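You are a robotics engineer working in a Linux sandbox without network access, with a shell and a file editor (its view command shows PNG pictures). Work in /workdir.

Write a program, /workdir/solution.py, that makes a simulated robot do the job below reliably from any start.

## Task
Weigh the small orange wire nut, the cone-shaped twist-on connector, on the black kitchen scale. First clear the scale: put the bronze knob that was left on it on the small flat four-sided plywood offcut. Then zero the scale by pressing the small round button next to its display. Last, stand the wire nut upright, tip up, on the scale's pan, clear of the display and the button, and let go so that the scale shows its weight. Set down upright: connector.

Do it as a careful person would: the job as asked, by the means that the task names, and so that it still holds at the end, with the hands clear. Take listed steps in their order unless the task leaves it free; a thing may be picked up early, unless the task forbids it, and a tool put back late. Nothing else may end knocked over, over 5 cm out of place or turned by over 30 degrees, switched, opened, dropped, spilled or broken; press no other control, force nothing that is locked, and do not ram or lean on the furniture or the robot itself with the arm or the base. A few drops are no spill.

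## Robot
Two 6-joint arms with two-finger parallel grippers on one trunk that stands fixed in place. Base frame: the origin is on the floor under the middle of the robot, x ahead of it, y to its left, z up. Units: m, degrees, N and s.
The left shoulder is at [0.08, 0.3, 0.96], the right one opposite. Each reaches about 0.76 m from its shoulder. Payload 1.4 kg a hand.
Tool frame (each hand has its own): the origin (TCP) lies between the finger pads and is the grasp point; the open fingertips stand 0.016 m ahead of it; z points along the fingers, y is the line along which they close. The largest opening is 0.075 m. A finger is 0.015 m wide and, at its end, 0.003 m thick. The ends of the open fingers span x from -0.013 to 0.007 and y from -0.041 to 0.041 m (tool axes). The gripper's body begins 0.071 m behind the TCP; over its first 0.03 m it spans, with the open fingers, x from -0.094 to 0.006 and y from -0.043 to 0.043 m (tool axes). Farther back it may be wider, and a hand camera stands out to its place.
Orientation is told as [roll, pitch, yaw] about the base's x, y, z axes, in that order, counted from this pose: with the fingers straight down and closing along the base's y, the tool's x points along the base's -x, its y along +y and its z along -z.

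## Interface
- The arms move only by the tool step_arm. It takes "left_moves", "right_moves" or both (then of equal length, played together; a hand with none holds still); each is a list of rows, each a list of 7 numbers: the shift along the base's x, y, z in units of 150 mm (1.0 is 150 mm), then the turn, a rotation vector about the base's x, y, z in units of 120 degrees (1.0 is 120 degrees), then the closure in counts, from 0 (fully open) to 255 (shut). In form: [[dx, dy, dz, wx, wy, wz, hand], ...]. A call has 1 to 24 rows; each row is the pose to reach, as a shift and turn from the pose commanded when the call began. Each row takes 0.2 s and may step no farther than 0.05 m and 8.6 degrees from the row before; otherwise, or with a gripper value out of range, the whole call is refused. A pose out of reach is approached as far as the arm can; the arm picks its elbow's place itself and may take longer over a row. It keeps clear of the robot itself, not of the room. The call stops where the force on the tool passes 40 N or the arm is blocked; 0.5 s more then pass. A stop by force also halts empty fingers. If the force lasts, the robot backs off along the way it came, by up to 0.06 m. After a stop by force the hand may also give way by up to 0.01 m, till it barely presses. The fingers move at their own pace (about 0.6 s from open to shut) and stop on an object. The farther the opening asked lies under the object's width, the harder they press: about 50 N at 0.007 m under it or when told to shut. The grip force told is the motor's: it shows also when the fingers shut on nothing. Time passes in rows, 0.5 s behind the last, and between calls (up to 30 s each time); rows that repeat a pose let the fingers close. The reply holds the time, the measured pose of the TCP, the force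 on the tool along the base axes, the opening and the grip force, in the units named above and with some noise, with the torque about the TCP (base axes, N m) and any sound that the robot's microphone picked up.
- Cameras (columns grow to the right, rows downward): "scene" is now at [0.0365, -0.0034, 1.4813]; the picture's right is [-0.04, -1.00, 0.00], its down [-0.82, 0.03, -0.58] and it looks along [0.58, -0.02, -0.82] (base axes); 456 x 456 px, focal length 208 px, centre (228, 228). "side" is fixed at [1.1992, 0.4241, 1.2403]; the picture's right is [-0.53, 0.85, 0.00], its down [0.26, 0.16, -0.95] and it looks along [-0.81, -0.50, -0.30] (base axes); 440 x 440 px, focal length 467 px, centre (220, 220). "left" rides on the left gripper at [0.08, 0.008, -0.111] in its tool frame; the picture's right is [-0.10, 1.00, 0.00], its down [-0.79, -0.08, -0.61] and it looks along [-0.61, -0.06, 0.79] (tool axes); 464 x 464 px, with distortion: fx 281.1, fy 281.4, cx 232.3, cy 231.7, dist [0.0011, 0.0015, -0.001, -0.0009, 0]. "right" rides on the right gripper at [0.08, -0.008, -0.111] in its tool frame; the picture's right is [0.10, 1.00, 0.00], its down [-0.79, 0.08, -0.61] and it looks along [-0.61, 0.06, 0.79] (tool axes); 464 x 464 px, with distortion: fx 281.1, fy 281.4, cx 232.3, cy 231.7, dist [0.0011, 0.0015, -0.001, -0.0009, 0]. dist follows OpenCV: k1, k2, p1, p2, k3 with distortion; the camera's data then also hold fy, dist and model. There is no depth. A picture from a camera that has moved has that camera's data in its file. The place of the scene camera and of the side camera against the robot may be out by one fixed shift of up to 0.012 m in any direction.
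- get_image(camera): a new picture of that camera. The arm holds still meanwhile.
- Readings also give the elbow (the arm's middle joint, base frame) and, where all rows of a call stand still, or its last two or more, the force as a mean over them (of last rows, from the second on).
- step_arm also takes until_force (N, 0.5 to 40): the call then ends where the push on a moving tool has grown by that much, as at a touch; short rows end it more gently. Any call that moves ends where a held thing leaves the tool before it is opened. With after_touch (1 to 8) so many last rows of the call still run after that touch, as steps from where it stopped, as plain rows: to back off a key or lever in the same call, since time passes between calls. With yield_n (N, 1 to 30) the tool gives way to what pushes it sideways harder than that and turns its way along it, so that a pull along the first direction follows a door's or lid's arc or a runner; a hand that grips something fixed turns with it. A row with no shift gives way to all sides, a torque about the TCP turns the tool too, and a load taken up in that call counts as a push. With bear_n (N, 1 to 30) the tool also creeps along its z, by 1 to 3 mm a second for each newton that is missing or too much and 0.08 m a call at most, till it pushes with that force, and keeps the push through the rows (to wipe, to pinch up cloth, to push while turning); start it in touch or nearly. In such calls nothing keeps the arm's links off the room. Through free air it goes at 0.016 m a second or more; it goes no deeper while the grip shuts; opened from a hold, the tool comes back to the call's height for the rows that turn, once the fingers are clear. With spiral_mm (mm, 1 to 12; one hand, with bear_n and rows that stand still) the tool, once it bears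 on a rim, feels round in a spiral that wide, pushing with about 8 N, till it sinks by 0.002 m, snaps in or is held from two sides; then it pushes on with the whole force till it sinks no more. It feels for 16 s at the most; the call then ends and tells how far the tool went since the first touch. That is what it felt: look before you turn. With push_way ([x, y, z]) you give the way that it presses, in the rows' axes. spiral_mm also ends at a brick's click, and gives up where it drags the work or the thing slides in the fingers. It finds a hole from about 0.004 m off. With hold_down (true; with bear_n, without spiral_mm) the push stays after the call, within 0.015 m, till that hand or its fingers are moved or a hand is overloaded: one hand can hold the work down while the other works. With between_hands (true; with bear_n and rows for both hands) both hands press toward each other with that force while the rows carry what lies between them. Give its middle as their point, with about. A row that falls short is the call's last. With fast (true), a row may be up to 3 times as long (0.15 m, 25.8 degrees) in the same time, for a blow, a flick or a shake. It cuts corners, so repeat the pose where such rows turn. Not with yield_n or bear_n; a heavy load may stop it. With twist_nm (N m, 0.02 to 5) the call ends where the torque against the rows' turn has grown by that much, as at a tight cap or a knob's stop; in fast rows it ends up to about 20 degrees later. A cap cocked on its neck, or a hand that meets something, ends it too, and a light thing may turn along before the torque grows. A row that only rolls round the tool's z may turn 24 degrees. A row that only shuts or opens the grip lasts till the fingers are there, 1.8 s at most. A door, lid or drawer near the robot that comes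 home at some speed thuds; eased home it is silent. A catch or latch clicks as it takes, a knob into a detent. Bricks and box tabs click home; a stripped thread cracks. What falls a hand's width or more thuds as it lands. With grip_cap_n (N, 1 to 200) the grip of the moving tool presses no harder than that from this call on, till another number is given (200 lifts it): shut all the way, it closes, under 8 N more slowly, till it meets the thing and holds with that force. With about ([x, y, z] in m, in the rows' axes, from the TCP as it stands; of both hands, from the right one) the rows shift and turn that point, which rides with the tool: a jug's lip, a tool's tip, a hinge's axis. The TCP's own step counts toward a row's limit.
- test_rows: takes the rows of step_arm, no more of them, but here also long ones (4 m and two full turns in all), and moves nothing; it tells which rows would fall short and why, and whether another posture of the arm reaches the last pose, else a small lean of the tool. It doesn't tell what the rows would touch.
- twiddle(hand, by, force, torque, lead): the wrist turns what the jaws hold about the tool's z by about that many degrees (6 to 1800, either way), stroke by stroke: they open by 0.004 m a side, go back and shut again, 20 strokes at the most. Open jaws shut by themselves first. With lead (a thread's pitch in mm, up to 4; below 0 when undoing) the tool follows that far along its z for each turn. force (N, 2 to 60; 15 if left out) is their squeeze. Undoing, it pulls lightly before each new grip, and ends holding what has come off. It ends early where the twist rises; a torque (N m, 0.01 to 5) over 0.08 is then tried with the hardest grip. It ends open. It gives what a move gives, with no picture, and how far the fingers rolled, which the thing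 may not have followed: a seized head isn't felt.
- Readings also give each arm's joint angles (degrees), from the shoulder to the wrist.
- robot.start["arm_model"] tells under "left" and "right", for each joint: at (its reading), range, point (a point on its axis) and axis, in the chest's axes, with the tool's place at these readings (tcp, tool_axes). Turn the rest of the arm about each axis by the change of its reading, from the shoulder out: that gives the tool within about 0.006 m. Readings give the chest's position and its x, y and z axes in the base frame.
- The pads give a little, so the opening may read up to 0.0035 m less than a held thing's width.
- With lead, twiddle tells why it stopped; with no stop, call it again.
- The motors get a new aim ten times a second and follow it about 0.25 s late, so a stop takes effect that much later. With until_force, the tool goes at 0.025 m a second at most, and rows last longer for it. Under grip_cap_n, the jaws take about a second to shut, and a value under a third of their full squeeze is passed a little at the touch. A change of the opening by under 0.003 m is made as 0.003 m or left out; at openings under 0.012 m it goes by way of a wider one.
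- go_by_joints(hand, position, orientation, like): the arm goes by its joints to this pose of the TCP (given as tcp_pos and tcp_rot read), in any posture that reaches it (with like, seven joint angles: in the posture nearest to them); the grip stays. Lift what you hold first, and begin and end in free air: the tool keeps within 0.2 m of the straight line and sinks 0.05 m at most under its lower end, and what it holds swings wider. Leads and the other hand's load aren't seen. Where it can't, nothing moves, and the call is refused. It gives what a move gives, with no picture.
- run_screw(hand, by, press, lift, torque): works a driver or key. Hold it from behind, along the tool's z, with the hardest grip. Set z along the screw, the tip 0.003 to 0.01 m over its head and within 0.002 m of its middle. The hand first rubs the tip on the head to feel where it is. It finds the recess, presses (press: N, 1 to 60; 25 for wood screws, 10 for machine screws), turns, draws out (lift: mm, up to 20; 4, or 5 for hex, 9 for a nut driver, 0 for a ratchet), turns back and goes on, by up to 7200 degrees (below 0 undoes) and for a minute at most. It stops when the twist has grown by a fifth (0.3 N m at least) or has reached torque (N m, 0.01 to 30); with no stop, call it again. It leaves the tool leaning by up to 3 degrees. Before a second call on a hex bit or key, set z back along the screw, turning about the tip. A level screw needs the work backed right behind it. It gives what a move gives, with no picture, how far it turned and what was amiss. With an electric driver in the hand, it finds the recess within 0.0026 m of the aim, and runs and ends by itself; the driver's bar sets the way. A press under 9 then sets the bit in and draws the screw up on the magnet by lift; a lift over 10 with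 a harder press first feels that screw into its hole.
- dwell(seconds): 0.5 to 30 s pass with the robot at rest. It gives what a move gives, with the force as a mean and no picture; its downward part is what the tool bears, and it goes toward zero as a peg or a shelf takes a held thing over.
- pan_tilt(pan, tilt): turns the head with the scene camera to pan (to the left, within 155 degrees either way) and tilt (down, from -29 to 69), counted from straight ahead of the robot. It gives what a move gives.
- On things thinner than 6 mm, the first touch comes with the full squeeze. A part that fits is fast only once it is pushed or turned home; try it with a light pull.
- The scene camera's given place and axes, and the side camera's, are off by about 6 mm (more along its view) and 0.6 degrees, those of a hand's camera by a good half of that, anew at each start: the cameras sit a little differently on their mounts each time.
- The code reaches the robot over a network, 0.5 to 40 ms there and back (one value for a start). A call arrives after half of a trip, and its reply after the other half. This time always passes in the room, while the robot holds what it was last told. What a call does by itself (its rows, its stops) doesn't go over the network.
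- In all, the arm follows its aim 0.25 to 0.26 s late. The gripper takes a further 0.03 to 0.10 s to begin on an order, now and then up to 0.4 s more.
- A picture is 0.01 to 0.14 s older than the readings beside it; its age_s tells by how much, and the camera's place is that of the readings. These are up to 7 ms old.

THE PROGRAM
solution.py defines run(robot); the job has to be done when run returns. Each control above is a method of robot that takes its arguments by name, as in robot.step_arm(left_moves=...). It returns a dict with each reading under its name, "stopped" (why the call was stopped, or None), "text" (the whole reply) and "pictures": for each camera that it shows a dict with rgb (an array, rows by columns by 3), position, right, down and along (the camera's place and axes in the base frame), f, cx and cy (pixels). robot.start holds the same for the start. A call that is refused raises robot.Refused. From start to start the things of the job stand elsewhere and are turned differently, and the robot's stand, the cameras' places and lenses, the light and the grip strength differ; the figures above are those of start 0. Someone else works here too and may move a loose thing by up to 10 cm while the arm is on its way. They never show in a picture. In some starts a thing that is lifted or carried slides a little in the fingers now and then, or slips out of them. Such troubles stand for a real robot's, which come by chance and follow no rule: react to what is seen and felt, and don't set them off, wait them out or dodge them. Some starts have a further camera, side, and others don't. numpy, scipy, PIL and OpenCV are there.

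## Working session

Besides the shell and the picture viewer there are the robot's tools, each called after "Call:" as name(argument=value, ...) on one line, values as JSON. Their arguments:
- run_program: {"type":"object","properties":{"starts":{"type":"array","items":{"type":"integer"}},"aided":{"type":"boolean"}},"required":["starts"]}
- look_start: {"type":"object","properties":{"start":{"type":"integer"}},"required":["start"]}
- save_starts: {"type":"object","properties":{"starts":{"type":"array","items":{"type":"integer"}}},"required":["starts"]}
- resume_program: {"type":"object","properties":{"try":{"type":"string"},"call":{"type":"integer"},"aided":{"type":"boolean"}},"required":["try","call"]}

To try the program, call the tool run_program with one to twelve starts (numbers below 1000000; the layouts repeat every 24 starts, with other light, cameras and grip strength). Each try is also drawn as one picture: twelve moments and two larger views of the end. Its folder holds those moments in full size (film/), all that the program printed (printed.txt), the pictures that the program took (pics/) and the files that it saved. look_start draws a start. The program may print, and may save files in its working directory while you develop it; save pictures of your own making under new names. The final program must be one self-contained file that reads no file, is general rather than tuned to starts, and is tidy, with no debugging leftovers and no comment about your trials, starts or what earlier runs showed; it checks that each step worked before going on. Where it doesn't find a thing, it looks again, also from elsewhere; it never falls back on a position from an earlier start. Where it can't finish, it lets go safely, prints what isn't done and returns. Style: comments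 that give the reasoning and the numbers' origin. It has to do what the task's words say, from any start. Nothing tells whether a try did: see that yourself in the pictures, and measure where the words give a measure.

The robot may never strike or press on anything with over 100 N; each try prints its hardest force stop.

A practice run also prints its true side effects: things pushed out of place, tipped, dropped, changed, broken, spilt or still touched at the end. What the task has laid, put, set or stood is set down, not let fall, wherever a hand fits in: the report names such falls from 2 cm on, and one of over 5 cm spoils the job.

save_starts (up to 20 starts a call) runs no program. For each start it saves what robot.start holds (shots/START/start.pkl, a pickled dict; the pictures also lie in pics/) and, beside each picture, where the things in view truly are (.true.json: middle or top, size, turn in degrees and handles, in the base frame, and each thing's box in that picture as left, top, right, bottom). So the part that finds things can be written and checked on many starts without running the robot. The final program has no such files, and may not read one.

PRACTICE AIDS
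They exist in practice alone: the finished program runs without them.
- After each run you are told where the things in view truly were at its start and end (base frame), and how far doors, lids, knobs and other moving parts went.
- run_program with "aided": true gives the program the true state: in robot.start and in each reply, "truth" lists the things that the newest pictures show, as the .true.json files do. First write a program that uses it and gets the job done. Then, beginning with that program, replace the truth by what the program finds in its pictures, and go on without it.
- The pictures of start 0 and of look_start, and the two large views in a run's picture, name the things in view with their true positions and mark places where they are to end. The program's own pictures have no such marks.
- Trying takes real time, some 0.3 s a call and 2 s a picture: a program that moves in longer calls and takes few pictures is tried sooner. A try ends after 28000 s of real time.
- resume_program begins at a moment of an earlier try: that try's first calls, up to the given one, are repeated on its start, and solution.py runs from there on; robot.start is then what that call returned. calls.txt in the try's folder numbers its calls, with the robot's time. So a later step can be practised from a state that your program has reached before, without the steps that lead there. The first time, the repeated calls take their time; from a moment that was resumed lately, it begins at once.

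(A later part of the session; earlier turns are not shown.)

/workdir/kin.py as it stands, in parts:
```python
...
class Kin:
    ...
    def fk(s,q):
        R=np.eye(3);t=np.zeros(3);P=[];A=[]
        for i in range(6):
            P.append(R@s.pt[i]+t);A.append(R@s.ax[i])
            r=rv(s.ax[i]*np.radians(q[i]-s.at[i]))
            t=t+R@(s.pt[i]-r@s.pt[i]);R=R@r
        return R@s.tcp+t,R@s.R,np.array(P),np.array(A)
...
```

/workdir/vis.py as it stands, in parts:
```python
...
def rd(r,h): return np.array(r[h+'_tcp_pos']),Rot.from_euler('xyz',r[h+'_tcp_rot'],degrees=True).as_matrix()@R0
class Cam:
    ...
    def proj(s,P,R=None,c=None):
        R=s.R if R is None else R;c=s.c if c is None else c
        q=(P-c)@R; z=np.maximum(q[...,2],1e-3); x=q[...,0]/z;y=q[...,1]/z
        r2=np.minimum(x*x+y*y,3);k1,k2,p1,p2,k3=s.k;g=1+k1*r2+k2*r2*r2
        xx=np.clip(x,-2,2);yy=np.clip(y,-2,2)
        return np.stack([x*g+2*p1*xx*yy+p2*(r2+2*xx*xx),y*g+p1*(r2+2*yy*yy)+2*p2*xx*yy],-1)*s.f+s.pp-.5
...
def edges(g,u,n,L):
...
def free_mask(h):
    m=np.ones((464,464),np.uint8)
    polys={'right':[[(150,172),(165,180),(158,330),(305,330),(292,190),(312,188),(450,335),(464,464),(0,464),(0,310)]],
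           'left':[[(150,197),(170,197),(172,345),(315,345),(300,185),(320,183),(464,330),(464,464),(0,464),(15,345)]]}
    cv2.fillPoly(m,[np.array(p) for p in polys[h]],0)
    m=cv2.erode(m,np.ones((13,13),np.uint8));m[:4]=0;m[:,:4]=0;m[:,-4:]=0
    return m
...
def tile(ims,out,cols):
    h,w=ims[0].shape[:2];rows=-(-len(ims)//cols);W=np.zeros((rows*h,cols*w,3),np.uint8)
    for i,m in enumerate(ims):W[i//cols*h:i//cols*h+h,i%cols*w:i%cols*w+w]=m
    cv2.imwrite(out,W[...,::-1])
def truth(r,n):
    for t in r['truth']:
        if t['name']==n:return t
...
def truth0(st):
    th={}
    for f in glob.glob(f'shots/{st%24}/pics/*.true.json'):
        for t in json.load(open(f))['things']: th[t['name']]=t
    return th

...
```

View /workdir/v/m.png

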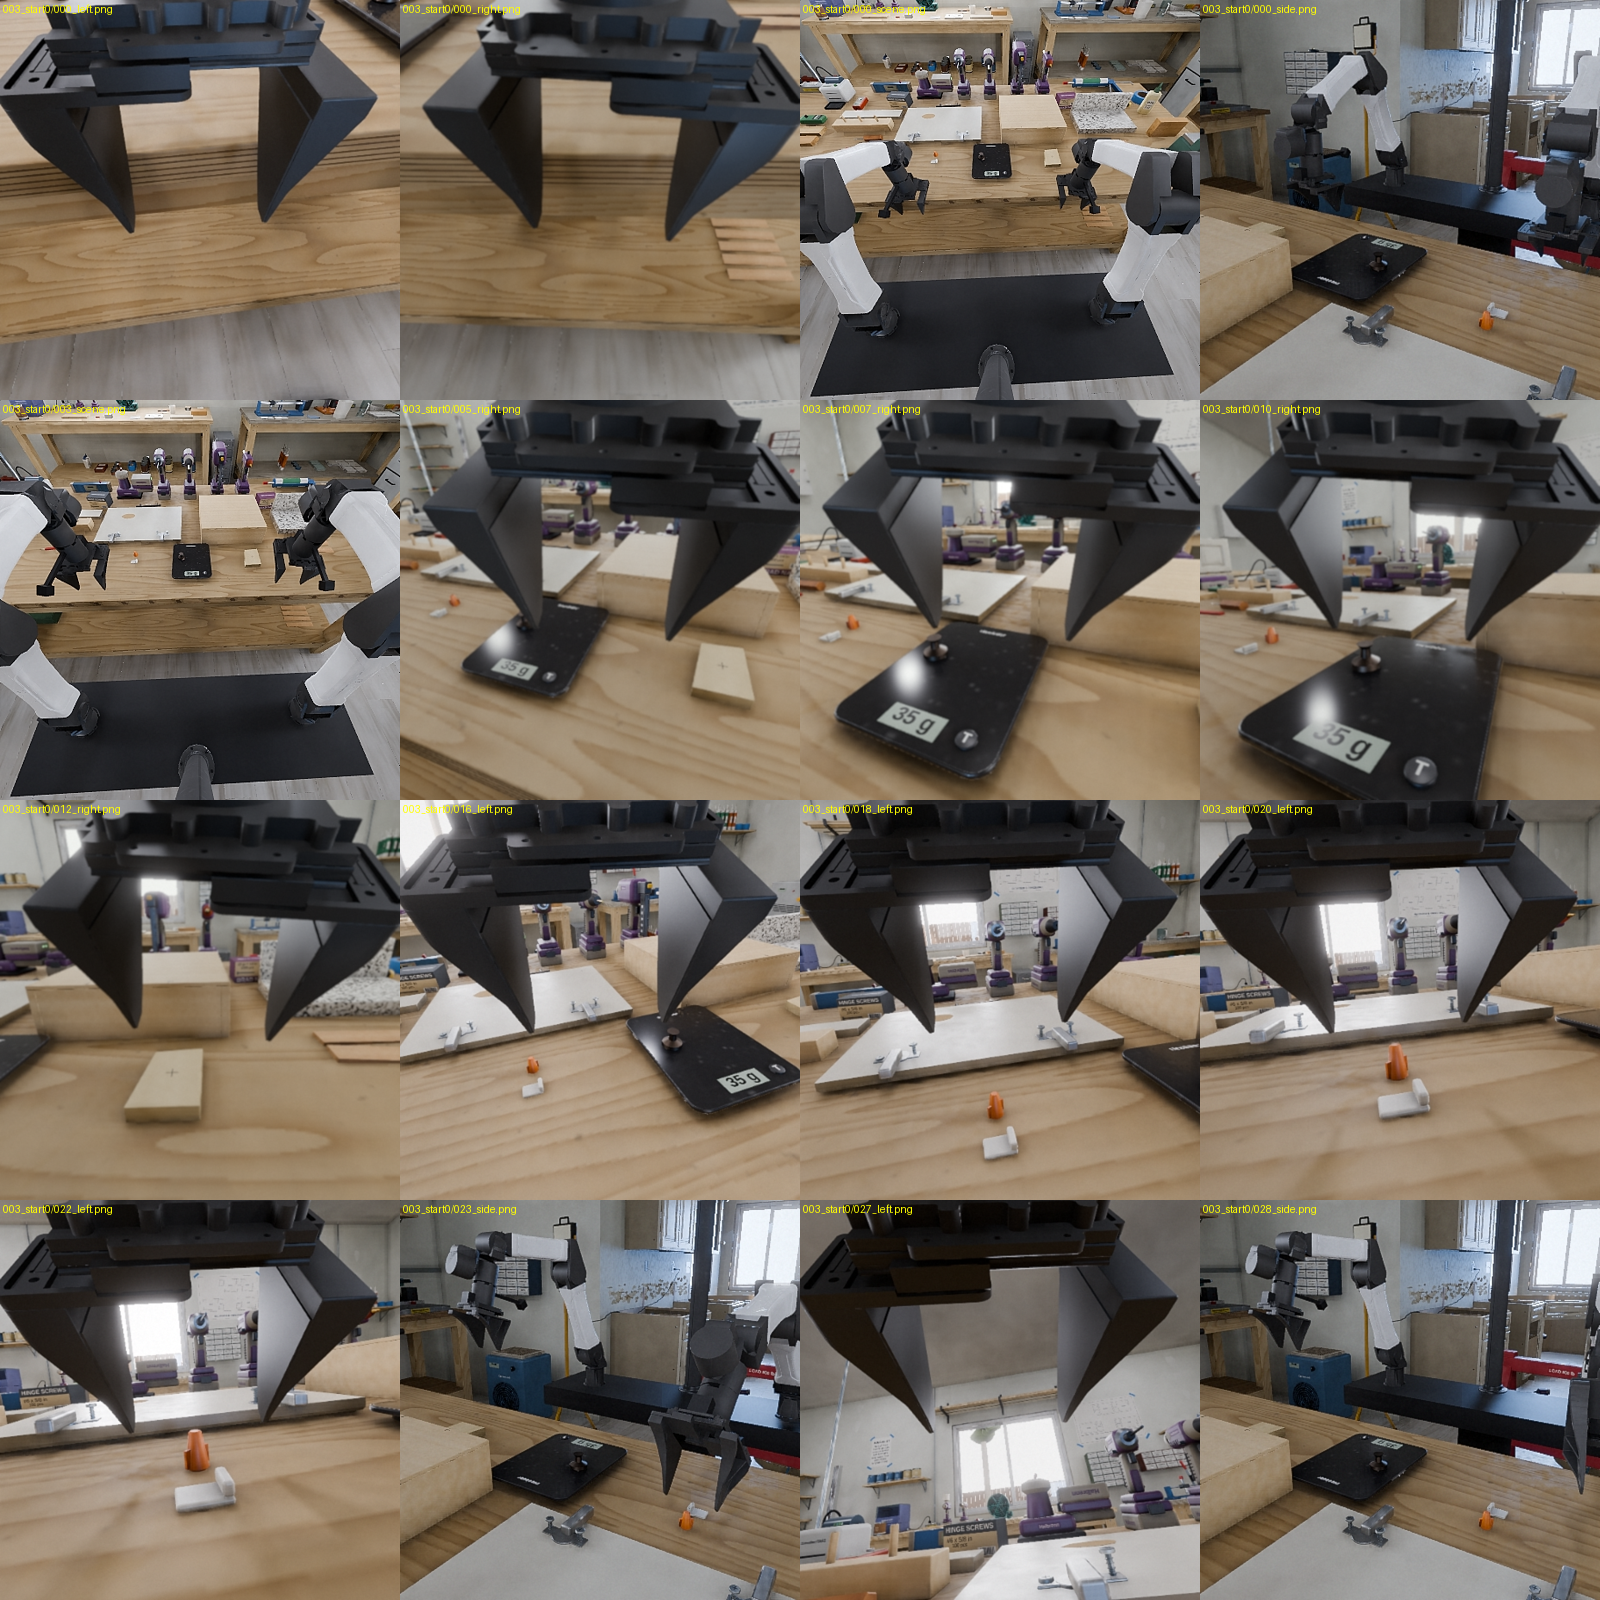

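```bash
cd /workdir && cat > t9.py <<'E'
from vis import *
ims=[]
for st in (0,3,7,13,18):
    L=pickle.load(open(f'runs/004_start{st}/log.pkl','rb'));n=0
    for i,(tag,c,r) in enumerate(L):
        if c=='scene':continue
        if i not in (1,2,5,9,13,14,15,19,23,27):continue
        t=truth(r,'bronze cabinet knob')
        cam=Cam(r['pictures'][c])
        if t is None: ims.append(np.zeros((160,160,3),np.uint8));continue
        P=np.array(t['centre']);u=cam.proj(P);w=281*.032/np.linalg.norm(P-cam.c)*3.6
        s=160/w;M=np.array([[-s,0,80+s*u[0]],[0,-s,80+s*u[1]]])
        im=cv2.warpAffine(cam.rgb,M,(160,160),flags=cv2.INTER_CUBIC)
        ims.append((255*(im/255.)**.7).astype(np.uint8))
tile(ims,'v/m.png',10)
E
python t9.py; sed -n '/^def run/,$p' runs/004_start0/solution.py
```

```text
def run(robot):
    x=X(robot)
    T={t['name']:t for t in robot.start['truth']}
    S=np.array(T['kitchen scale']['centre'])
    for h,sg in(('left',1),('right',-1)):
        x.go(h,[.39,.3*sg,1.0],tool(15,0))
        x.go(h,[.45,.45*sg,1.05],tool(30,sg*20))
    x.last=robot.pan_tilt(pan=0,tilt=45)
    x.pic('scene','park')
    for h,sg in(('right',-1),('left',1)):
        x.go(h,[.48,.25*sg,1.05],tool(30,-sg*10))
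        for d,z,pt,roll in (((-.09,.08),1.07,38,0),((-.06,.05),1.05,45,0),((-.04,.04),1.02,48,0),((-.03,.03),.99,48,0),((-.03,.03),.96,48,0),((-.05,.04),.96,48,0),((-.03,.03),.96,48,0),((-.03,.0),.96,50,0),((-.03,.03),.99,50,0),((-.08,.06),.96,35,0),((0,.03),1.0,58,0),((0,.03),1.0,58,45),((0,.03),1.0,58,-45),((-.06,.05),1.05,45,0)):
            p=[S[0]+d[0],S[1]+sg*d[1],z]
            sh=np.array([.06,.3*sg]);v=p[:2]-sh;r=np.linalg.norm(v)-.02
            th=np.radians(pt);wz=z-.96+.2406*np.cos(th)+.044*np.sin(th)
            rmax=np.sqrt(.505**2-wz**2)+.2406*np.sin(th)-.044*np.cos(th)
            if r>rmax: p[:2]=sh+v*(rmax+.02)/(r+.02)
            x.go(h,p,tool(pt,radial(h,p),roll));x.pic(h,'cal')
        x.go(h,[.48,.25*sg,1.05],tool(30,-sg*10))
        x.go(h,[.45,.45*sg,1.05],tool(30,sg*20))
    x.save()
```

View /workdir/v/m.png

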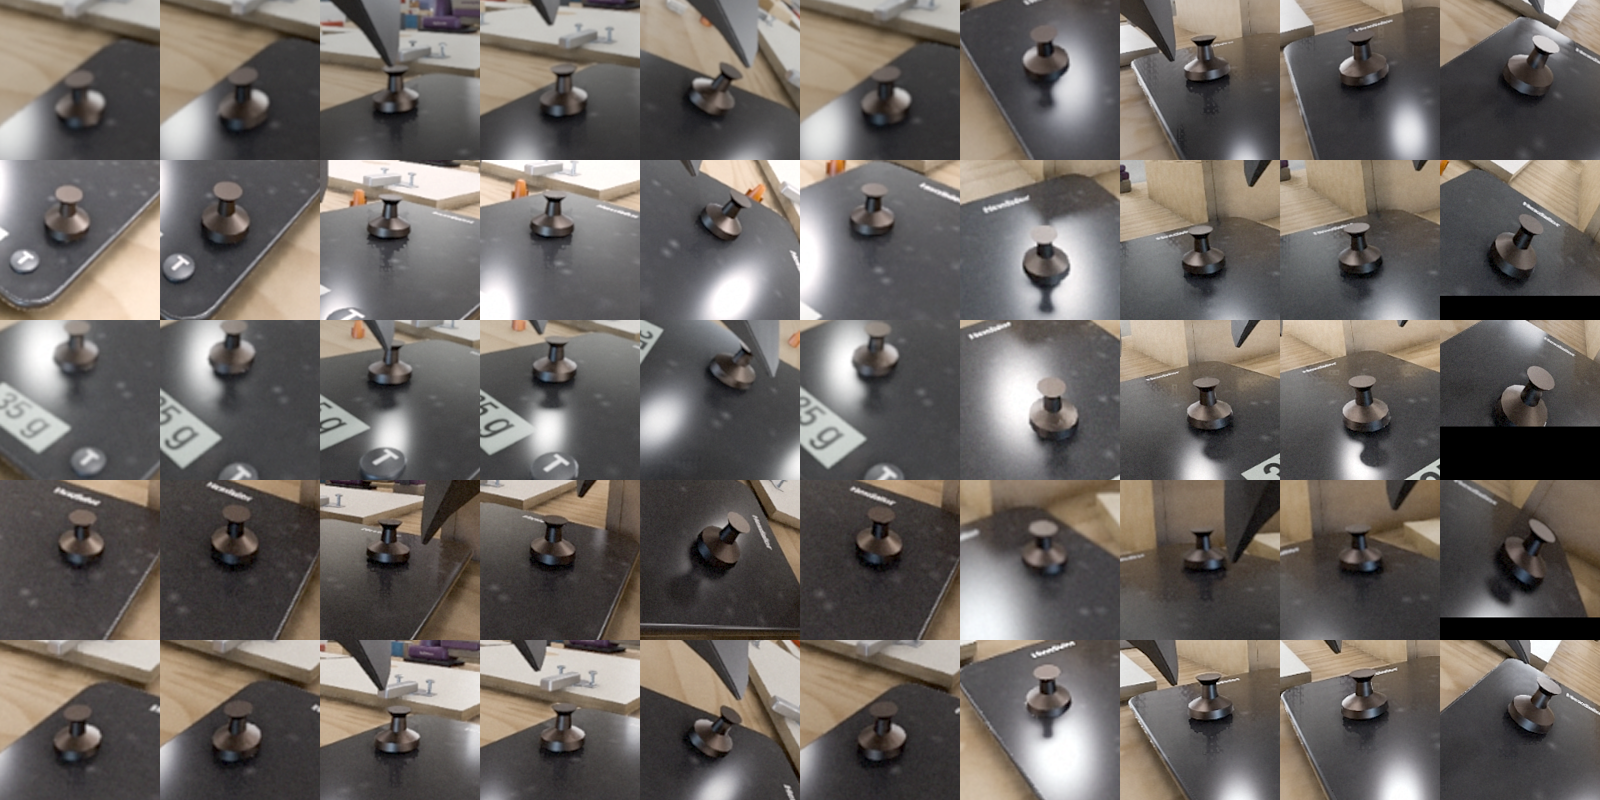

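```bash
cd /workdir && cat > t10.py <<'E'
from vis import *
L=pickle.load(open('runs/003_start0/log.pkl','rb'));ims=[]
for i,(tag,c,r) in enumerate(L):
    if c not in('left','right'):continue
    cam=Cam(r['pictures'][c])
    for n,k in(('wire connector',.07),('plywood offcut',.2),('bronze cabinet knob',.07)):
        t=truth(r,n)
        if t is None:continue
        P=np.array(t['centre']);u=cam.proj(P);d=np.linalg.norm(P-cam.c);w=281*k/d
        if d>.3 or u.min()<30 or u.max()>430:continue
        s=400/w;M=np.array([[-s,0,200+s*u[0]],[0,-s,200+s*u[1]]])
        ims.append(cv2.warpAffine(cam.rgb,M,(400,400),flags=cv2.INTER_CUBIC));print(i,n,round(d,3))
tile(ims[:8],'v/m.png',4)
E
python t10.py
```

```text
3 bronze cabinet knob 0.269
4 plywood offcut 0.291
6 wire connector 0.273
7 wire connector 0.192
8 wire connector 0.168
```

View /workdir/v/m.png

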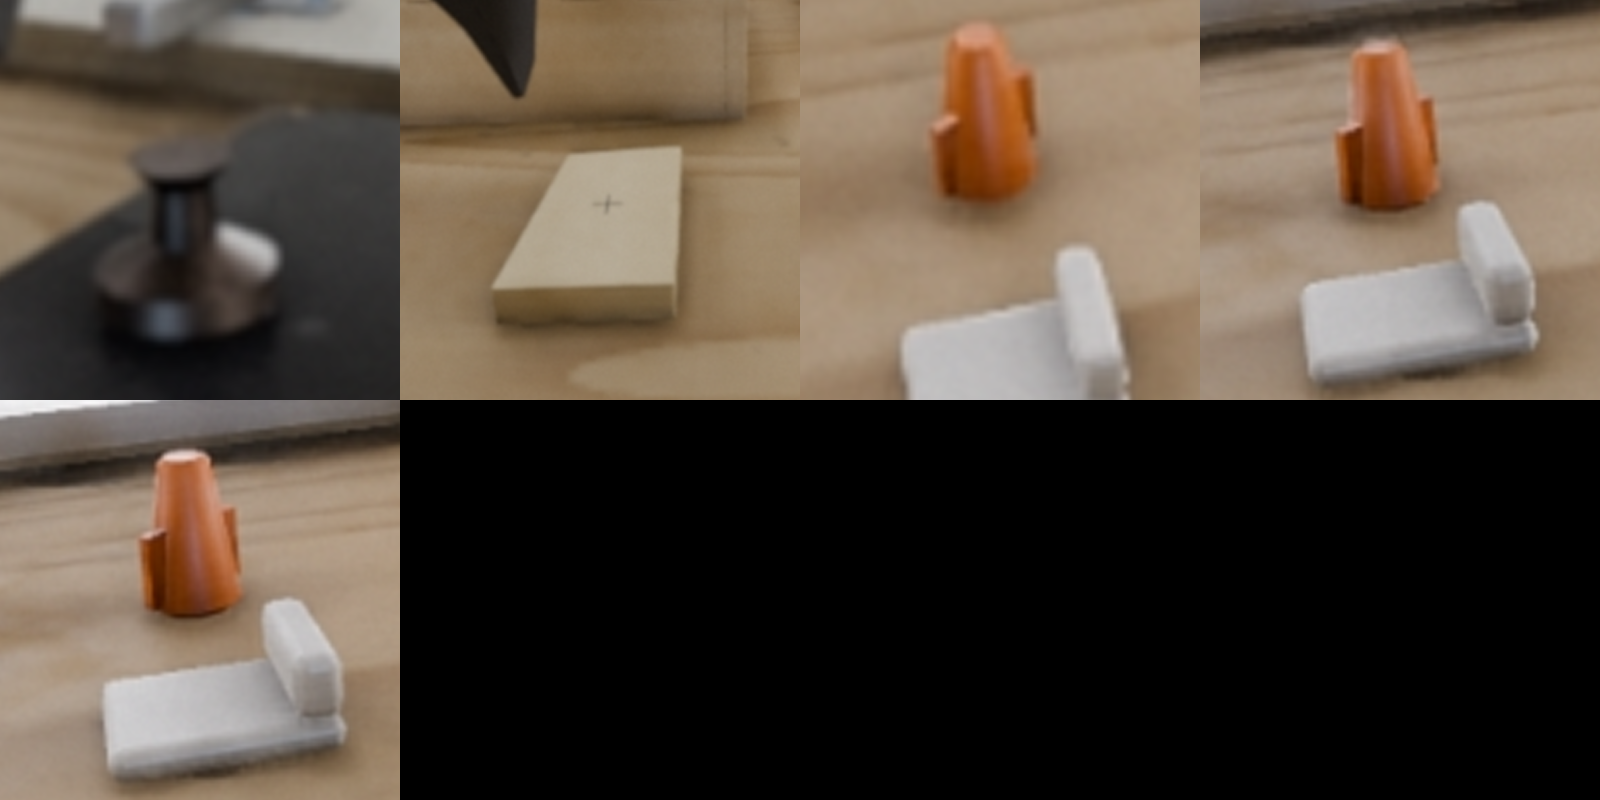

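```bash
cd /workdir && cat > t11.py <<'E'
from kin import *
from vis import rd
np.set_printoptions(suppress=True,linewidth=200,precision=2)
for st in (1,4):
    s,L=pickle.load(open(f'runs/005_start{st}/log.pkl','rb'))
    if st==1: print(s['arm_model']['left']['range']); print(L[3][3]['text'][:900])
    for h in('left','right'):
        k=Kin(s['arm_model'][h])
        D=[(t,q,np.array(r[h+'_joint angles'])[k.idx],rd(r,h)) for hh,t,q,r in L if hh==h and t in('abs','ramp','rand')]
        C=np.array([d[1] for d in D]);M=np.array([d[2] for d in D]);O=C-M;dM=np.diff(M,axis=0);O1=O[1:]
        up=np.array([np.median(O1[dM[:,j]>.15,j]) for j in range(6)]);lo=np.array([np.median(O1[dM[:,j]<-.15,j]) for j in range(6)])
        E=[]
        for i in range(1,len(D)):
            q=np.clip(M[i-1],C[i]-up,C[i]-lo);E.append((k.fk(q)[0]-k.fk(M[i])[0])*1000)
        E=np.array(E);raw=np.array([(k.fk(c)[0]-k.fk(m)[0])*1000 for c,m in zip(C,M)])
        print(st,h,'q',C[0],'up',up,'lo',lo,'ramp',E[:48].std(0),'rand',E[48:].std(0),abs(E[48:]).max(0),'raw',raw[49:].std(0))
E
python t11.py
```

```text
[[-148.0, 173.0], [-88.0, 118.0], [0.0, 0.0], [2.0, 175.0], [-88.0, 88.0], [2.0, 178.0], [-118.0, 118.0]]
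t: 7.4
left_tcp_pos: [0.6176, 0.1466, 0.9989]
left_tcp_rot: [0.2, -47.6, -14.4]
left_contact_force: [-2.1, 1.9, -0.1]
left_torque: [0.02, -0.07, -0.08]
left_finger_gap: 0.075
left_finger_force: 0.0
left_joint angles: [15.6, 37.2, 0.0, 61.3, 34.0, 91.1, 0.8]
left_elbow: [0.2331, 0.2519, 1.1701]
right_tcp_pos: [0.397, -0.3031, 0.8841]
right_tcp_rot: [-0.5, 0.0, 0.0]
right_contact_force: [1.2, 0.3, -0.7]
right_torque: [-0.06, -0.02, 0.01]
right_finger_gap: 0.075
right_finger_force: 0.1
right_joint angles: [-0.3, 26.8, 0.0, 93.3, 59.9, 90.5, -0.3]
right_elbow: [0.199, -0.3011, 1.1959]
left joints allow a turn about the tool's z of: [120.0, -120.0]
chest position: [0.0, -0.0001, 0.9601]
chest axes: [[1.0, 0.0, 0.0], [0.0, 1.0, 0.0], [0.0, 0.0, 1.0]]
head pan, tilt: [1.6, 52.2]
1 left q [15.   37.12 61.42 33.45 90.    0.  ] up [0.22 0.5  0.12 0.12 0.35 0.39] lo [-0.25 -0.86 -0.08 -0.15 -0.42 -0.4 ] ramp [0.47 0.64 1.44] rand [1.27 1.31 3.49] [3.72 3.15 7.77] raw [1.37 2.68 9.01]
1 right q [15.   37.15 61.36 33.48 90.    0.01] up [ 0.17  0.69 -0.04  0.32  0.32  0.41] lo [-0.2  -0.75 -0.36 -0.29 -0.32 -0.3 ] ramp [0.74 0.72 1.45] rand [1.09 1.04 3.13] [2.32 3.   5.82] raw [1.5  1.89 7.48]
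4 left q [14.99 37.15 61.37 33.47 90.   -0.01] up [0.19 0.73 0.07 0.17 0.25 0.17] lo [-0.21 -0.77 -0.33 -0.15 -0.16 -0.29] ramp [0.46 0.77 1.01] rand [1.14 0.9  2.35] [3.13 1.9  5.12] raw [1.51 2.33 8.32]
4 right q [14.99 37.13 61.4  33.46 90.   -0.  ] up [0.19 0.73 0.12 0.26 0.33 0.27] lo [-0.21 -0.92 -0.35 -0.23 -0.33 -0.28] ramp [0.54 0.54 1.32] rand [0.94 0.87 2.26] [1.88 2.3  5.32] raw [1.43 2.27 7.75]
```

```bash
mkdir -p /workdir/src && cd /workdir && cat > src/a_base.py <<'E'
"""Weigh the wire nut: knob from the scale onto the offcut, tare, nut upright onto the pan.

The arms' readings are off by up to 6 degrees and 25 mm, so the scale serves as the landmark.
The head camera gives the rough layout. Each hand picture is then matched to the scale's
outline, which tells where that hand truly is, and to the outline of the thing to be handled.
Lengths are in metres and angles in degrees, unless a name or comment says otherwise.
"""
import cv2
import numpy as np
from scipy import ndimage
from scipy.spatial.transform import Rotation

MM = 0.001
UP = np.array([0.0, 0.0, 1.0])

# Sizes of the things, as measured in close pictures.
SCALE_HALF = np.array([110, 85]) * MM       # the scale's x runs from the display to the far end
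SCALE_HEIGHT = 18 * MM
SCALE_CORNER, SCALE_PLATE = 18 * MM, 5.5 * MM
DISPLAY_AT, DISPLAY_HALF = np.array([-86.5, -0.5, 0]) * MM, np.array([12.3, 31]) * MM
BUTTON_AT, BUTTON_RADIUS = np.array([-86, -55, 3]) * MM, 9 * MM
PAN_AT, PAN_HALF = np.array([18, 0, 0]) * MM, np.array([70, 73]) * MM
OFFCUT_HALF, OFFCUT_HEIGHT = np.array([50, 37.5]) * MM, 18 * MM
# Knob and nut are turned shapes: (height, radius) from the foot upward.
KNOB = np.array([(0, 16), (5.5, 16), (11.5, 5), (22.5, 5), (26, 8.5), (27, 8.5)]) * MM
NUT = np.array([(0, 8), (25, 4)]) * MM
# Only a first guess at a workbench's height; the scale's size in the picture settles it.
BENCH_GUESS = 0.88


class Failure(Exception):
    """A step that could not be done."""


def unit(v):
    return v / (np.linalg.norm(v, axis=-1, keepdims=True) + 1e-12)


def turn(vector):
    """Matrix of a rotation vector given in radians."""
    return cv2.Rodrigues(np.asarray(vector, float))[0]


def turn_between(a, b):
    """Rotation vector (radians, base axes) that takes the axes a to the axes b."""
    return Rotation.from_matrix(b @ a.T).as_rotvec()


def about_z(degrees):
    return turn(np.radians(degrees) * UP)


def grid(half_x, half_y, step):
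    """Level points that fill a rectangle around the origin."""
    xs, ys = (np.linspace(-h, h, 2 * int(h / step) + 1) for h in (half_x, half_y))
    return np.array([(x, y, 0.0) for x in xs for y in ys])


class Slab:
    """A flat box on the bench, known by the middle of its top face and its yaw."""

    def __init__(self, top, yaw, half):
        self.top, self.yaw, self.half = np.array(top, float), float(yaw), half
        self.axes = about_z(yaw)

    def to_world(self, points):
        return self.top + points @ self.axes.T

    def to_local(self, points):
        return (points - self.top) @ self.axes

    def outside(self, points):
        """How far points lie outside the edge, seen from above; negative inside."""
        over = np.abs(self.to_local(points)[..., :2]) - self.half
        return np.linalg.norm(np.maximum(over, 0), axis=-1) + np.minimum(over.max(-1), 0)


E
cat > src/b_vision.py <<'E'
# ---------------------------------------------------------------- pictures and outlines

class View:
    """One picture with its camera, and the cue images that outlines are matched to."""

    def __init__(self, shot):
        self.eye = np.array(shot["position"], float)
        self.axes = Rotation.from_matrix(np.array([shot["right"], shot["down"], shot["along"]]).T).as_matrix()
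        self.focal = np.array([shot["f"], shot.get("fy", shot["f"])])
        self.centre = np.array([shot["cx"], shot["cy"]]) - 0.5    # pixel middles are whole numbers
        self.dist = np.array(shot.get("dist", np.zeros(5)), float)
        self.rgb = cv2.GaussianBlur(np.asarray(shot["rgb"], np.float32), (0, 0), 0.7)
        self.free = np.zeros(self.rgb.shape[:2], np.uint8)        # 1 where the own hand hides nothing
        self.free[3:-3, 3:-3] = 1

    def project(self, points, eye=None, axes=None):
        local = (points - (self.eye if eye is None else eye)) @ (self.axes if axes is None else axes)
        flat = np.clip(local[..., :2] / np.maximum(local[..., 2:], MM), -3, 3)
        x, y = flat[..., 0], flat[..., 1]
        r2 = x * x + y * y
        k1, k2, p1, p2, _ = self.dist
        bent = flat * (1 + k1 * r2 + k2 * r2 * r2)[..., None] + np.stack(
            [2 * p1 * x * y + p2 * (r2 + 2 * x * x), p1 * (r2 + 2 * y * y) + 2 * p2 * x * y], -1)
        return bent * self.focal + self.centre

    def rays(self, pixels):
        """Directions through pixels, in the camera's own axes."""
        matrix = np.array([[self.focal[0], 0, self.centre[0]], [0, self.focal[1], self.centre[1]], [0, 0, 1]])
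        flat = cv2.undistortPoints(np.array(pixels, float).reshape(-1, 1, 2), matrix, self.dist)[:, 0]
        return np.c_[flat, np.ones(len(flat))]

    def on_level(self, pixel, height):
        """Where a pixel's ray meets a level plane; None if it doesn't."""
        ray = self.axes @ self.rays(pixel)[0]
        length = (height - self.eye[2]) / ray[2]
        return self.eye + length * ray if length > 0 else None

    def shows(self, pixels):
        index = np.clip(np.round(pixels), 0, np.array(self.free.shape[::-1]) - 1).astype(int)
        return self.free[index[..., 1], index[..., 0]] > 0


def sample(image, pixels):
    """Bilinear values of an image at an array of pixel positions."""
    flat = np.asarray(pixels, np.float32).reshape(-1, 2)
    padded = np.resize(flat, (-(-len(flat) // 512), 512, 2))       # remap wants a picture-shaped map
    values = cv2.remap(image, padded, None, cv2.INTER_LINEAR, borderMode=cv2.BORDER_REPLICATE)
    return values.reshape(-1, *image.shape[2:])[:len(flat)].reshape(pixels.shape[:-1] + image.shape[2:])


class Outline:
    """Points on the edges of a thing, each with the edge's direction and the way out of the thing."""

    def __init__(self, points, along, outward):
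        self.points, self.along, self.outward = points, along, outward

    def __add__(self, other):
        return Outline(*(np.r_[a, b] for a, b in zip(vars(self).values(), vars(other).values())))

    def __getitem__(self, which):
        return Outline(*(a[which] for a in vars(self).values()))

    def placed(self, origin, axes):
        return Outline(origin + self.points @ axes.T, self.along @ axes.T, self.outward @ axes.T)

    def normals(self, project):
        """Unit normals of the edges in the picture, pointing out of the thing."""
        here = project(self.points)
        normal = unit((project(self.points + 0.1 * MM * self.along) - here)[:, ::-1] * [1, -1])
        out = project(self.points + 0.1 * MM * self.outward) - here
        return normal * np.where((normal * out).sum(1) < 0, -1, 1)[:, None]


def rounded_box(half, radius, step):
    """Level outline of a rectangle with round corners, around the origin."""
    points, outward = [], []
    for side in range(4):
        axes = about_z(90 * side)
        depth, width = half[::-1] if side % 2 else half
        count = max(2, round(2 * (width - radius) / step))
        for t in (np.arange(count) + 0.5) / count * 2 - 1:
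            points.append(axes @ [depth, t * (width - radius), 0])
            outward.append(axes[:, 0])
        for angle in (np.arange(4) + 0.5) * np.pi / 8 if radius > 2 * MM else ():
            outward.append(axes @ [np.cos(angle), np.sin(angle), 0])
            points.append(axes @ [depth - radius, width - radius, 0] + radius * outward[-1])
    return Outline(np.array(points), np.cross(UP, outward), np.array(outward))


def scale_outline(scale, eye):
    """The plate's rim and the display's frame. On the near sides the black ends at the plate's lower edge."""
    rim = rounded_box(SCALE_HALF, SCALE_CORNER, 6 * MM).placed(scale.top, scale.axes)
    rim.points[((eye - rim.points) * rim.outward).sum(1) > 0, 2] -= SCALE_PLATE
    frame = rounded_box(DISPLAY_HALF, MM, 4 * MM).placed(scale.to_world(DISPLAY_AT), scale.axes)
    frame.outward *= -1     # so that, as on the rim, "outward" leads from dark to light
    return rim + frame, np.arange(len(rim.points) + len(frame.points)) >= len(rim.points)


def offcut_outline(offcut, eye):
    """The top face's edges, and the foot of the sides that face the camera."""
    top = rounded_box(OFFCUT_HALF, MM, 5 * MM).placed(offcut.top, offcut.axes)
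    facing = (unit(eye - top.points) * top.outward).sum(1) > 0.1
    return top + top[facing].placed(-OFFCUT_HEIGHT * UP, np.eye(3))


def turned_outline(profile, foot, axis, eye):
    """Visible rings and flanks of a turned shape whose foot is at the origin, seen as if it were at foot."""
    toward = unit(eye - foot - axis * profile[-1, 0] / 2)
    rise = toward @ axis
    front = unit(toward - rise * axis)
    side, level = np.cross(axis, front), np.sqrt(max(1 - rise ** 2, 1e-9))
    parts = []

    def spoke(angle):
        return np.cos(angle) * front + np.sin(angle) * side

    for height, radius in profile[[0, 1, -1] if len(profile) > 2 else [0, 1]]:
        for angle in np.linspace(0, 2 * np.pi, int(1.5 * radius / MM) + 8, endpoint=False):
            away = spoke(angle) + axis * (-1 if height == 0 else 1)
            parts.append((height * axis + radius * spoke(angle), spoke(angle + np.pi / 2), away))
    for (z0, r0), (z1, r1) in zip(profile, profile[1:]):
        grazing = (r1 - r0) * rise / ((z1 - z0) * level)    # cosine of the angle where sight touches the band
        count = round(np.hypot(z1 - z0, r1 - r0) / (1.5 * MM))
        for angle in np.arccos(grazing) * np.array([1, -1]) if abs(grazing) < 1 else ():
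            low, high = z0 * axis + r0 * spoke(angle), z1 * axis + r1 * spoke(angle)
            parts += [(low + (high - low) * (i + 0.5) / count, unit(high - low), spoke(angle)) for i in range(count)]
    outline = Outline(*map(np.array, zip(*parts)))
    # A point is hidden where its line of sight runs through the shape.
    sight = outline.points[:, None] + np.arange(1, 32)[:, None] * MM * toward
    height = sight @ axis
    radius = np.linalg.norm(sight - height[..., None] * axis, axis=-1)
    inside = radius < np.interp(height, *profile.T, left=-1, right=-1) - 0.3 * MM
    return outline[~inside.any(1)]


def edge_strength(cue, pixels, normals, offsets, signed):
    """How much like an edge (0 to 1) the cue is at offsets along each normal.

    A cue is scaled so that a step of 1 over two pixels is just clear of the grain. Where the
    dark side is known (signed), only a rise counts; otherwise any change of colour does.
    """
    line = pixels[..., None, :] + offsets[:, None] * normals[..., None, :]
    across, along = normals[..., None, :], normals[..., None, ::-1] * [1, -1]
    rise = sample(cue, line + across) - sample(cue, line - across)
    drift = sample(cue, line + along) - sample(cue, line - along)
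    if signed:
        rise = np.maximum(rise, 0)
    if cue.ndim == 3:
        rise, drift = np.linalg.norm(rise, axis=-1), np.linalg.norm(drift, axis=-1)
    return rise, np.maximum(rise ** 2 - drift ** 2, 0) / (rise ** 2 + drift ** 2 + 1)


def snap(view, model, start, spread, widths, signed):
    """Fit a model's parameters to the picture's edges.

    model(x) gives a list of (outline, cue) and a function (points, x) -> pixels. The parameters
    have a Gaussian prior around zero with the covariance spread. Each outline point is drawn to
    the edges within the next of the widths (pixels), so the fit tightens step by step.
    Returns the parameters, their covariance, the share of visible points that ended on an
    edge, and the number of visible points.
    """
    x, prior = np.array(start, float), np.linalg.inv(spread)
    for width in widths:
        parts, project = model(x)
        offsets = np.linspace(-2.5, 2.5, 21) * width
        information, pull, found, seen = prior.copy(), -prior @ x, 0.0, 0
        for outline, cue in parts:
            outline = outline[view.shows(project(outline.points, x))]
            if not len(outline.points):
                continue
            pixels, normals = project(outline.points, x), outline.normals(lambda p: project(p, x))
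            rise, likeness = edge_strength(cue, pixels, normals, offsets, signed)
            weight = likeness * rise ** 2 * np.exp(-0.5 * (offsets / width) ** 2) + 1e-9
            gap = weight @ offsets / weight.sum(1)
            trust = (weight * likeness).sum(1) / weight.sum(1) / (1 + (gap / width) ** 2) ** 2
            slope = np.array([((project(outline.points, x + d) - pixels) * normals).sum(1)
                              for d in np.eye(len(x)) * 1e-5]).T / 1e-5
            # Neighbouring points err together, so each counts as good to 1.5 pixels at best.
            weighted = slope.T * trust / max(1.5, width) ** 2
            information += weighted @ slope
            pull += weighted @ gap
            found, seen = found + trust.sum(), seen + len(trust)
        x = x + np.linalg.solve(information, pull)
    return x, np.linalg.inv(information), found / max(seen, 1), seen


def scale_cues(view):
    """Cues that rise from the black plate to the wood (glare is grey, wood is warm) and to the display."""
    red, green, blue = cv2.split(view.rgb)
    return (red - 0.8 * blue) / 6, green / 12


def scale_parts(view, scale, eye):
    outline, is_display = scale_outline(scale, eye)
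    return list(zip((outline[~is_display], outline[is_display]), scale_cues(view)))


E
cat > t12.py <<'E'
import pickle,time,sys
for f in('a_base','b_vision'):exec(open(f'src/{f}.py').read())
from vis import truth,tile,free_mask
np.set_printoptions(suppress=True,linewidth=200,precision=1)
def draw(view,pix,z=1):
    im=cv2.resize(view.rgb.astype(np.uint8),None,fx=z,fy=z,interpolation=cv2.INTER_CUBIC).copy()
    for u in pix:
        if np.abs(u).max()<1e3: cv2.circle(im,tuple(np.round((u+.5)*z-.5).astype(int)),0,(0,255,0),-1)
    return im[::-1,::-1]
def fit_cam(view,scale,spread,wide):
    parts=scale_parts(view,scale,view.eye)
    def project(P,x): return view.project(P,view.eye+x[:3],turn(x[3:])@view.axes)
    model=lambda x:(parts,project)
    if not wide: return snap(view,model,np.zeros(6),spread,(5,4,3,2,2,1.5,1,1,1),True),project,parts
    rng=np.random.default_rng(0)
    X=rng.multivariate_normal(np.zeros(6),spread,3000)
    sc=np.zeros(len(X))
    for o,cue in parts:
        o=o[::2];n=o.normals(view.project);U=np.array([project(o.points,x) for x in X]);cb=cv2.GaussianBlur(cue,(0,0),3)
        sc+=(np.clip(sample(cb,U+7*n)-sample(cb,U-7*n),-4,4)*view.shows(U)).sum(1)
    best=None
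    for i in np.argsort(-sc)[:8]:
        r=snap(view,model,X[i],spread,(10,8,6,5,4,3,2,2,1.5,1,1,1),True)
        if best is None or r[2]*r[3]>best[2]*best[3]:best=r
    return best,project,parts
if __name__=='__main__':
  ims=[];out={}
  for st in (0,3,7,13,18):
    L=pickle.load(open(f'runs/004_start{st}/log.pkl','rb'));last=None
    from vis import truth0
    scale=Slab(np.array(truth0(st)['kitchen scale']['centre'])+[0,0,.009],0,SCALE_HALF)
    for i,(tag,c,r) in enumerate(L):
        if c=='scene':continue
        v=View(r['pictures'][c]);v.free=free_mask(c)
        t=time.time()
        if c!=last:
            (x,C,q,n),pr,parts=fit_cam(v,scale,np.diag([.015]*3+[.05]*3)**2,True)
        else:
            v.eye=v.eye+xl[:3];v.axes=turn(xl[3:])@v.axes
            (x,C,q,n),pr,parts=fit_cam(v,scale,np.diag([.004]*3+[.015]*3)**2,False)
        pix=np.concatenate([pr(o.points,x) for o,_ in parts])
        v.eye=v.eye+x[:3];v.axes=turn(x[3:])@v.axes;out[st,i]=(v.eye,v.axes)
        v0=View(r['pictures'][c]);xl=np.r_[v.eye-v0.eye,turn_between(v0.axes,v.axes)];last=c
        if st in(0,13):print(st,i,c,xl[:3]*1e3,np.degrees(xl[3:]),'q %.2f n %d'%(q,n),'t %.2f'%(time.time()-t))
        if i in(1,5,12,15,19):ims.append(draw(v,pix)[180:])
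  tile(ims,'v/m.png',5);pickle.dump(out,open('poses.pkl','wb'))
E
python t12.py
```

```text
0 1 right [-1.7  3.4  5.2] [ 2.8  1.  -2.5] q 0.73 n 150 t 0.82
0 2 right [-2.2  4.2  5.1] [ 3.   1.2 -2.5] q 0.73 n 78 t 0.02
0 3 right [-2.2  4.7  4.4] [ 2.9  1.3 -2.5] q 0.75 n 75 t 0.02
0 4 right [-1.1  3.9  3.3] [ 3.   1.2 -2.5] q 0.75 n 83 t 0.03
0 5 right [ 0.2  2.6 -0.4] [ 3.6  1.2 -2.3] q 0.61 n 119 t 0.03
0 6 right [-0.6  2.8 -0.5] [ 3.8  1.2 -2.4] q 0.61 n 134 t 0.03
0 7 right [-0.3  2.4  0.7] [ 3.8  1.  -2.2] q 0.62 n 108 t 0.03
0 8 right [-1.   2.8  1.2] [ 3.7  1.2 -2. ] q 0.59 n 107 t 0.03
0 9 right [-1.2  4.8 -0.2] [ 3.6  1.2 -1.8] q 0.69 n 100 t 0.03
0 10 right [-1.   3.2 -0.3] [ 3.3  1.  -2.2] q 0.58 n 126 t 0.03
0 11 right [-2.2  5.9  2.8] [ 3.6  1.1 -1.6] q 0.66 n 56 t 0.02
0 12 right [-1.4  2.2  6.6] [ 3.1  0.7 -1.5] q 0.69 n 57 t 0.02
0 13 right [ 1.7 -1.8  4. ] [ 1.9  0.6 -2.5] q 0.50 n 54 t 0.02
0 14 right [-1.6  4.7  4.3] [ 2.9  1.3 -1.9] q 0.76 n 100 t 0.03
0 15 left [ 1.   4.9 -1.8] [ 1.9  2.  -0.5] q 0.85 n 161 t 0.73
0 16 left [ 2.5  5.  -2.6] [ 2.2  2.  -0.5] q 0.86 n 119 t 0.03
0 17 left [ 3.   5.1 -4.3] [ 2.2  2.1 -0.5] q 0.85 n 94 t 0.03
0 18 left [ 3.1  5.3 -5.2] [ 2.   1.9 -0.5] q 0.84 n 104 t 0.03
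0 19 left [ 1.7  4.7 -8.3] [1.9 2.  0.4] q 0.55 n 118 t 0.03
0 20 left [ 1.5  4.7 -7.1] [1.8 2.  0.4] q 0.57 n 136 t 0.03
0 21 left [ 3.   4.9 -7.2] [1.7 1.7 0.1] q 0.67 n 118 t 0.03
0 22 left [ 4.3  5.6 -7.2] [ 1.9  1.8 -0.5] q 0.66 n 118 t 0.03
0 23 left [ 2.3  2.9 -7.6] [ 2.   1.9 -0.7] q 0.79 n 111 t 0.03
0 24 left [ 0.7  4.2 -4.9] [ 1.9  2.  -1. ] q 0.77 n 121 t 0.03
0 25 left [ 2.6  2.7 -6.5] [ 2.2  2.  -0.9] q 0.75 n 62 t 0.02
0 26 left [ 3.4  5.4 -6.5] [ 2.3  1.8 -0.4] q 0.70 n 59 t 0.02
0 27 left [ 2.8  1.5 -9.4] [ 2.1  2.  -0.6] q 0.81 n 58 t 0.02
0 28 left [ 2.   4.2 -4.3] [ 2.   1.9 -0.4] q 0.86 n 117 t 0.03
13 1 right [ -0.5 -16.5   2. ] [0.5 2.7 1.6] q 0.73 n 164 t 0.72
13 2 right [  1.2 -17.6   1.4] [0.1 2.8 1.8] q 0.72 n 114 t 0.03
13 3 right [  2.2 -18.4  -0.7] [0.1 2.8 2. ] q 0.73 n 90 t 0.03
13 4 right [  2.6 -18.3  -1.2] [0.1 2.6 1.9] q 0.77 n 103 t 0.03
13 5 right [  2.5 -17.9  -3.4] [0.3 2.8 1.8] q 0.62 n 116 t 0.03
13 6 right [  2.7 -17.9  -2.5] [0.2 2.8 1.8] q 0.59 n 136 t 0.03
13 7 right [  3.3 -18.2  -2.7] [0.3 2.5 1.9] q 0.69 n 116 t 0.03
13 8 right [  4.1 -18.1  -3.5] [0.2 2.5 2. ] q 0.65 n 118 t 0.03
13 9 right [  2.3 -16.2  -3.4] [0.2 2.7 2.3] q 0.70 n 121 t 0.03
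13 10 right [  1.5 -16.   -1.2] [0.7 2.9 2.2] q 0.54 n 117 t 0.03
13 11 right [  3.  -15.6  -2.3] [-0.2  2.6  2.3] q 0.68 n 61 t 0.02
13 12 right [  0.3 -15.7  -3.4] [-0.2  3.2  2.3] q 0.75 n 58 t 0.02
13 13 right [  0.7 -13.7  -2.5] [-0.6  2.8  1.7] q 0.40 n 78 t 0.03
13 14 right [  0.8 -15.1   0.5] [-0.1  2.8  2.2] q 0.73 n 128 t 0.03
13 15 left [-3.9  2.7  5.7] [1.2 1.1 0.2] q 0.83 n 159 t 0.72
13 16 left [-2.8  3.3  4.8] [1.4 1.3 0.2] q 0.84 n 111 t 0.03
13 17 left [-2.2  3.4  3.7] [1.3 1.4 0.2] q 0.77 n 87 t 0.03
13 18 left [-2.1  3.7  2.8] [1.3 1.3 0.2] q 0.76 n 92 t 0.03
13 19 left [-1.9  3.5  0.1] [1.2 1.3 0.2] q 0.70 n 122 t 0.03
13 20 left [-2.2  4.1  0.9] [1.1 1.3 0.2] q 0.67 n 138 t 0.03
13 21 left [-1.6  3.9  1.3] [1.  1.1 0.2] q 0.77 n 116 t 0.03
13 22 left [-1.5  3.4  0.4] [1.1 1.2 0. ] q 0.71 n 127 t 0.03
13 23 left [-2.5  1.6 -0. ] [ 1.1  1.3 -0.1] q 0.79 n 117 t 0.03
13 24 left [-3.7  1.9  2.2] [ 1.1  1.1 -0. ] q 0.66 n 127 t 0.03
13 25 left [-3.4  1.3  1. ] [ 1.3  1.3 -0.1] q 0.67 n 58 t 0.02
13 26 left [-3.   3.2  0. ] [1.4 1.2 0.2] q 0.74 n 49 t 0.02
13 27 left [-3.   1.2 -0.9] [ 1.2  1.4 -0.1] q 0.71 n 62 t 0.02
13 28 left [-2.7  2.8  3.4] [1.2 1.2 0.2] q 0.82 n 111 t 0.03
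```

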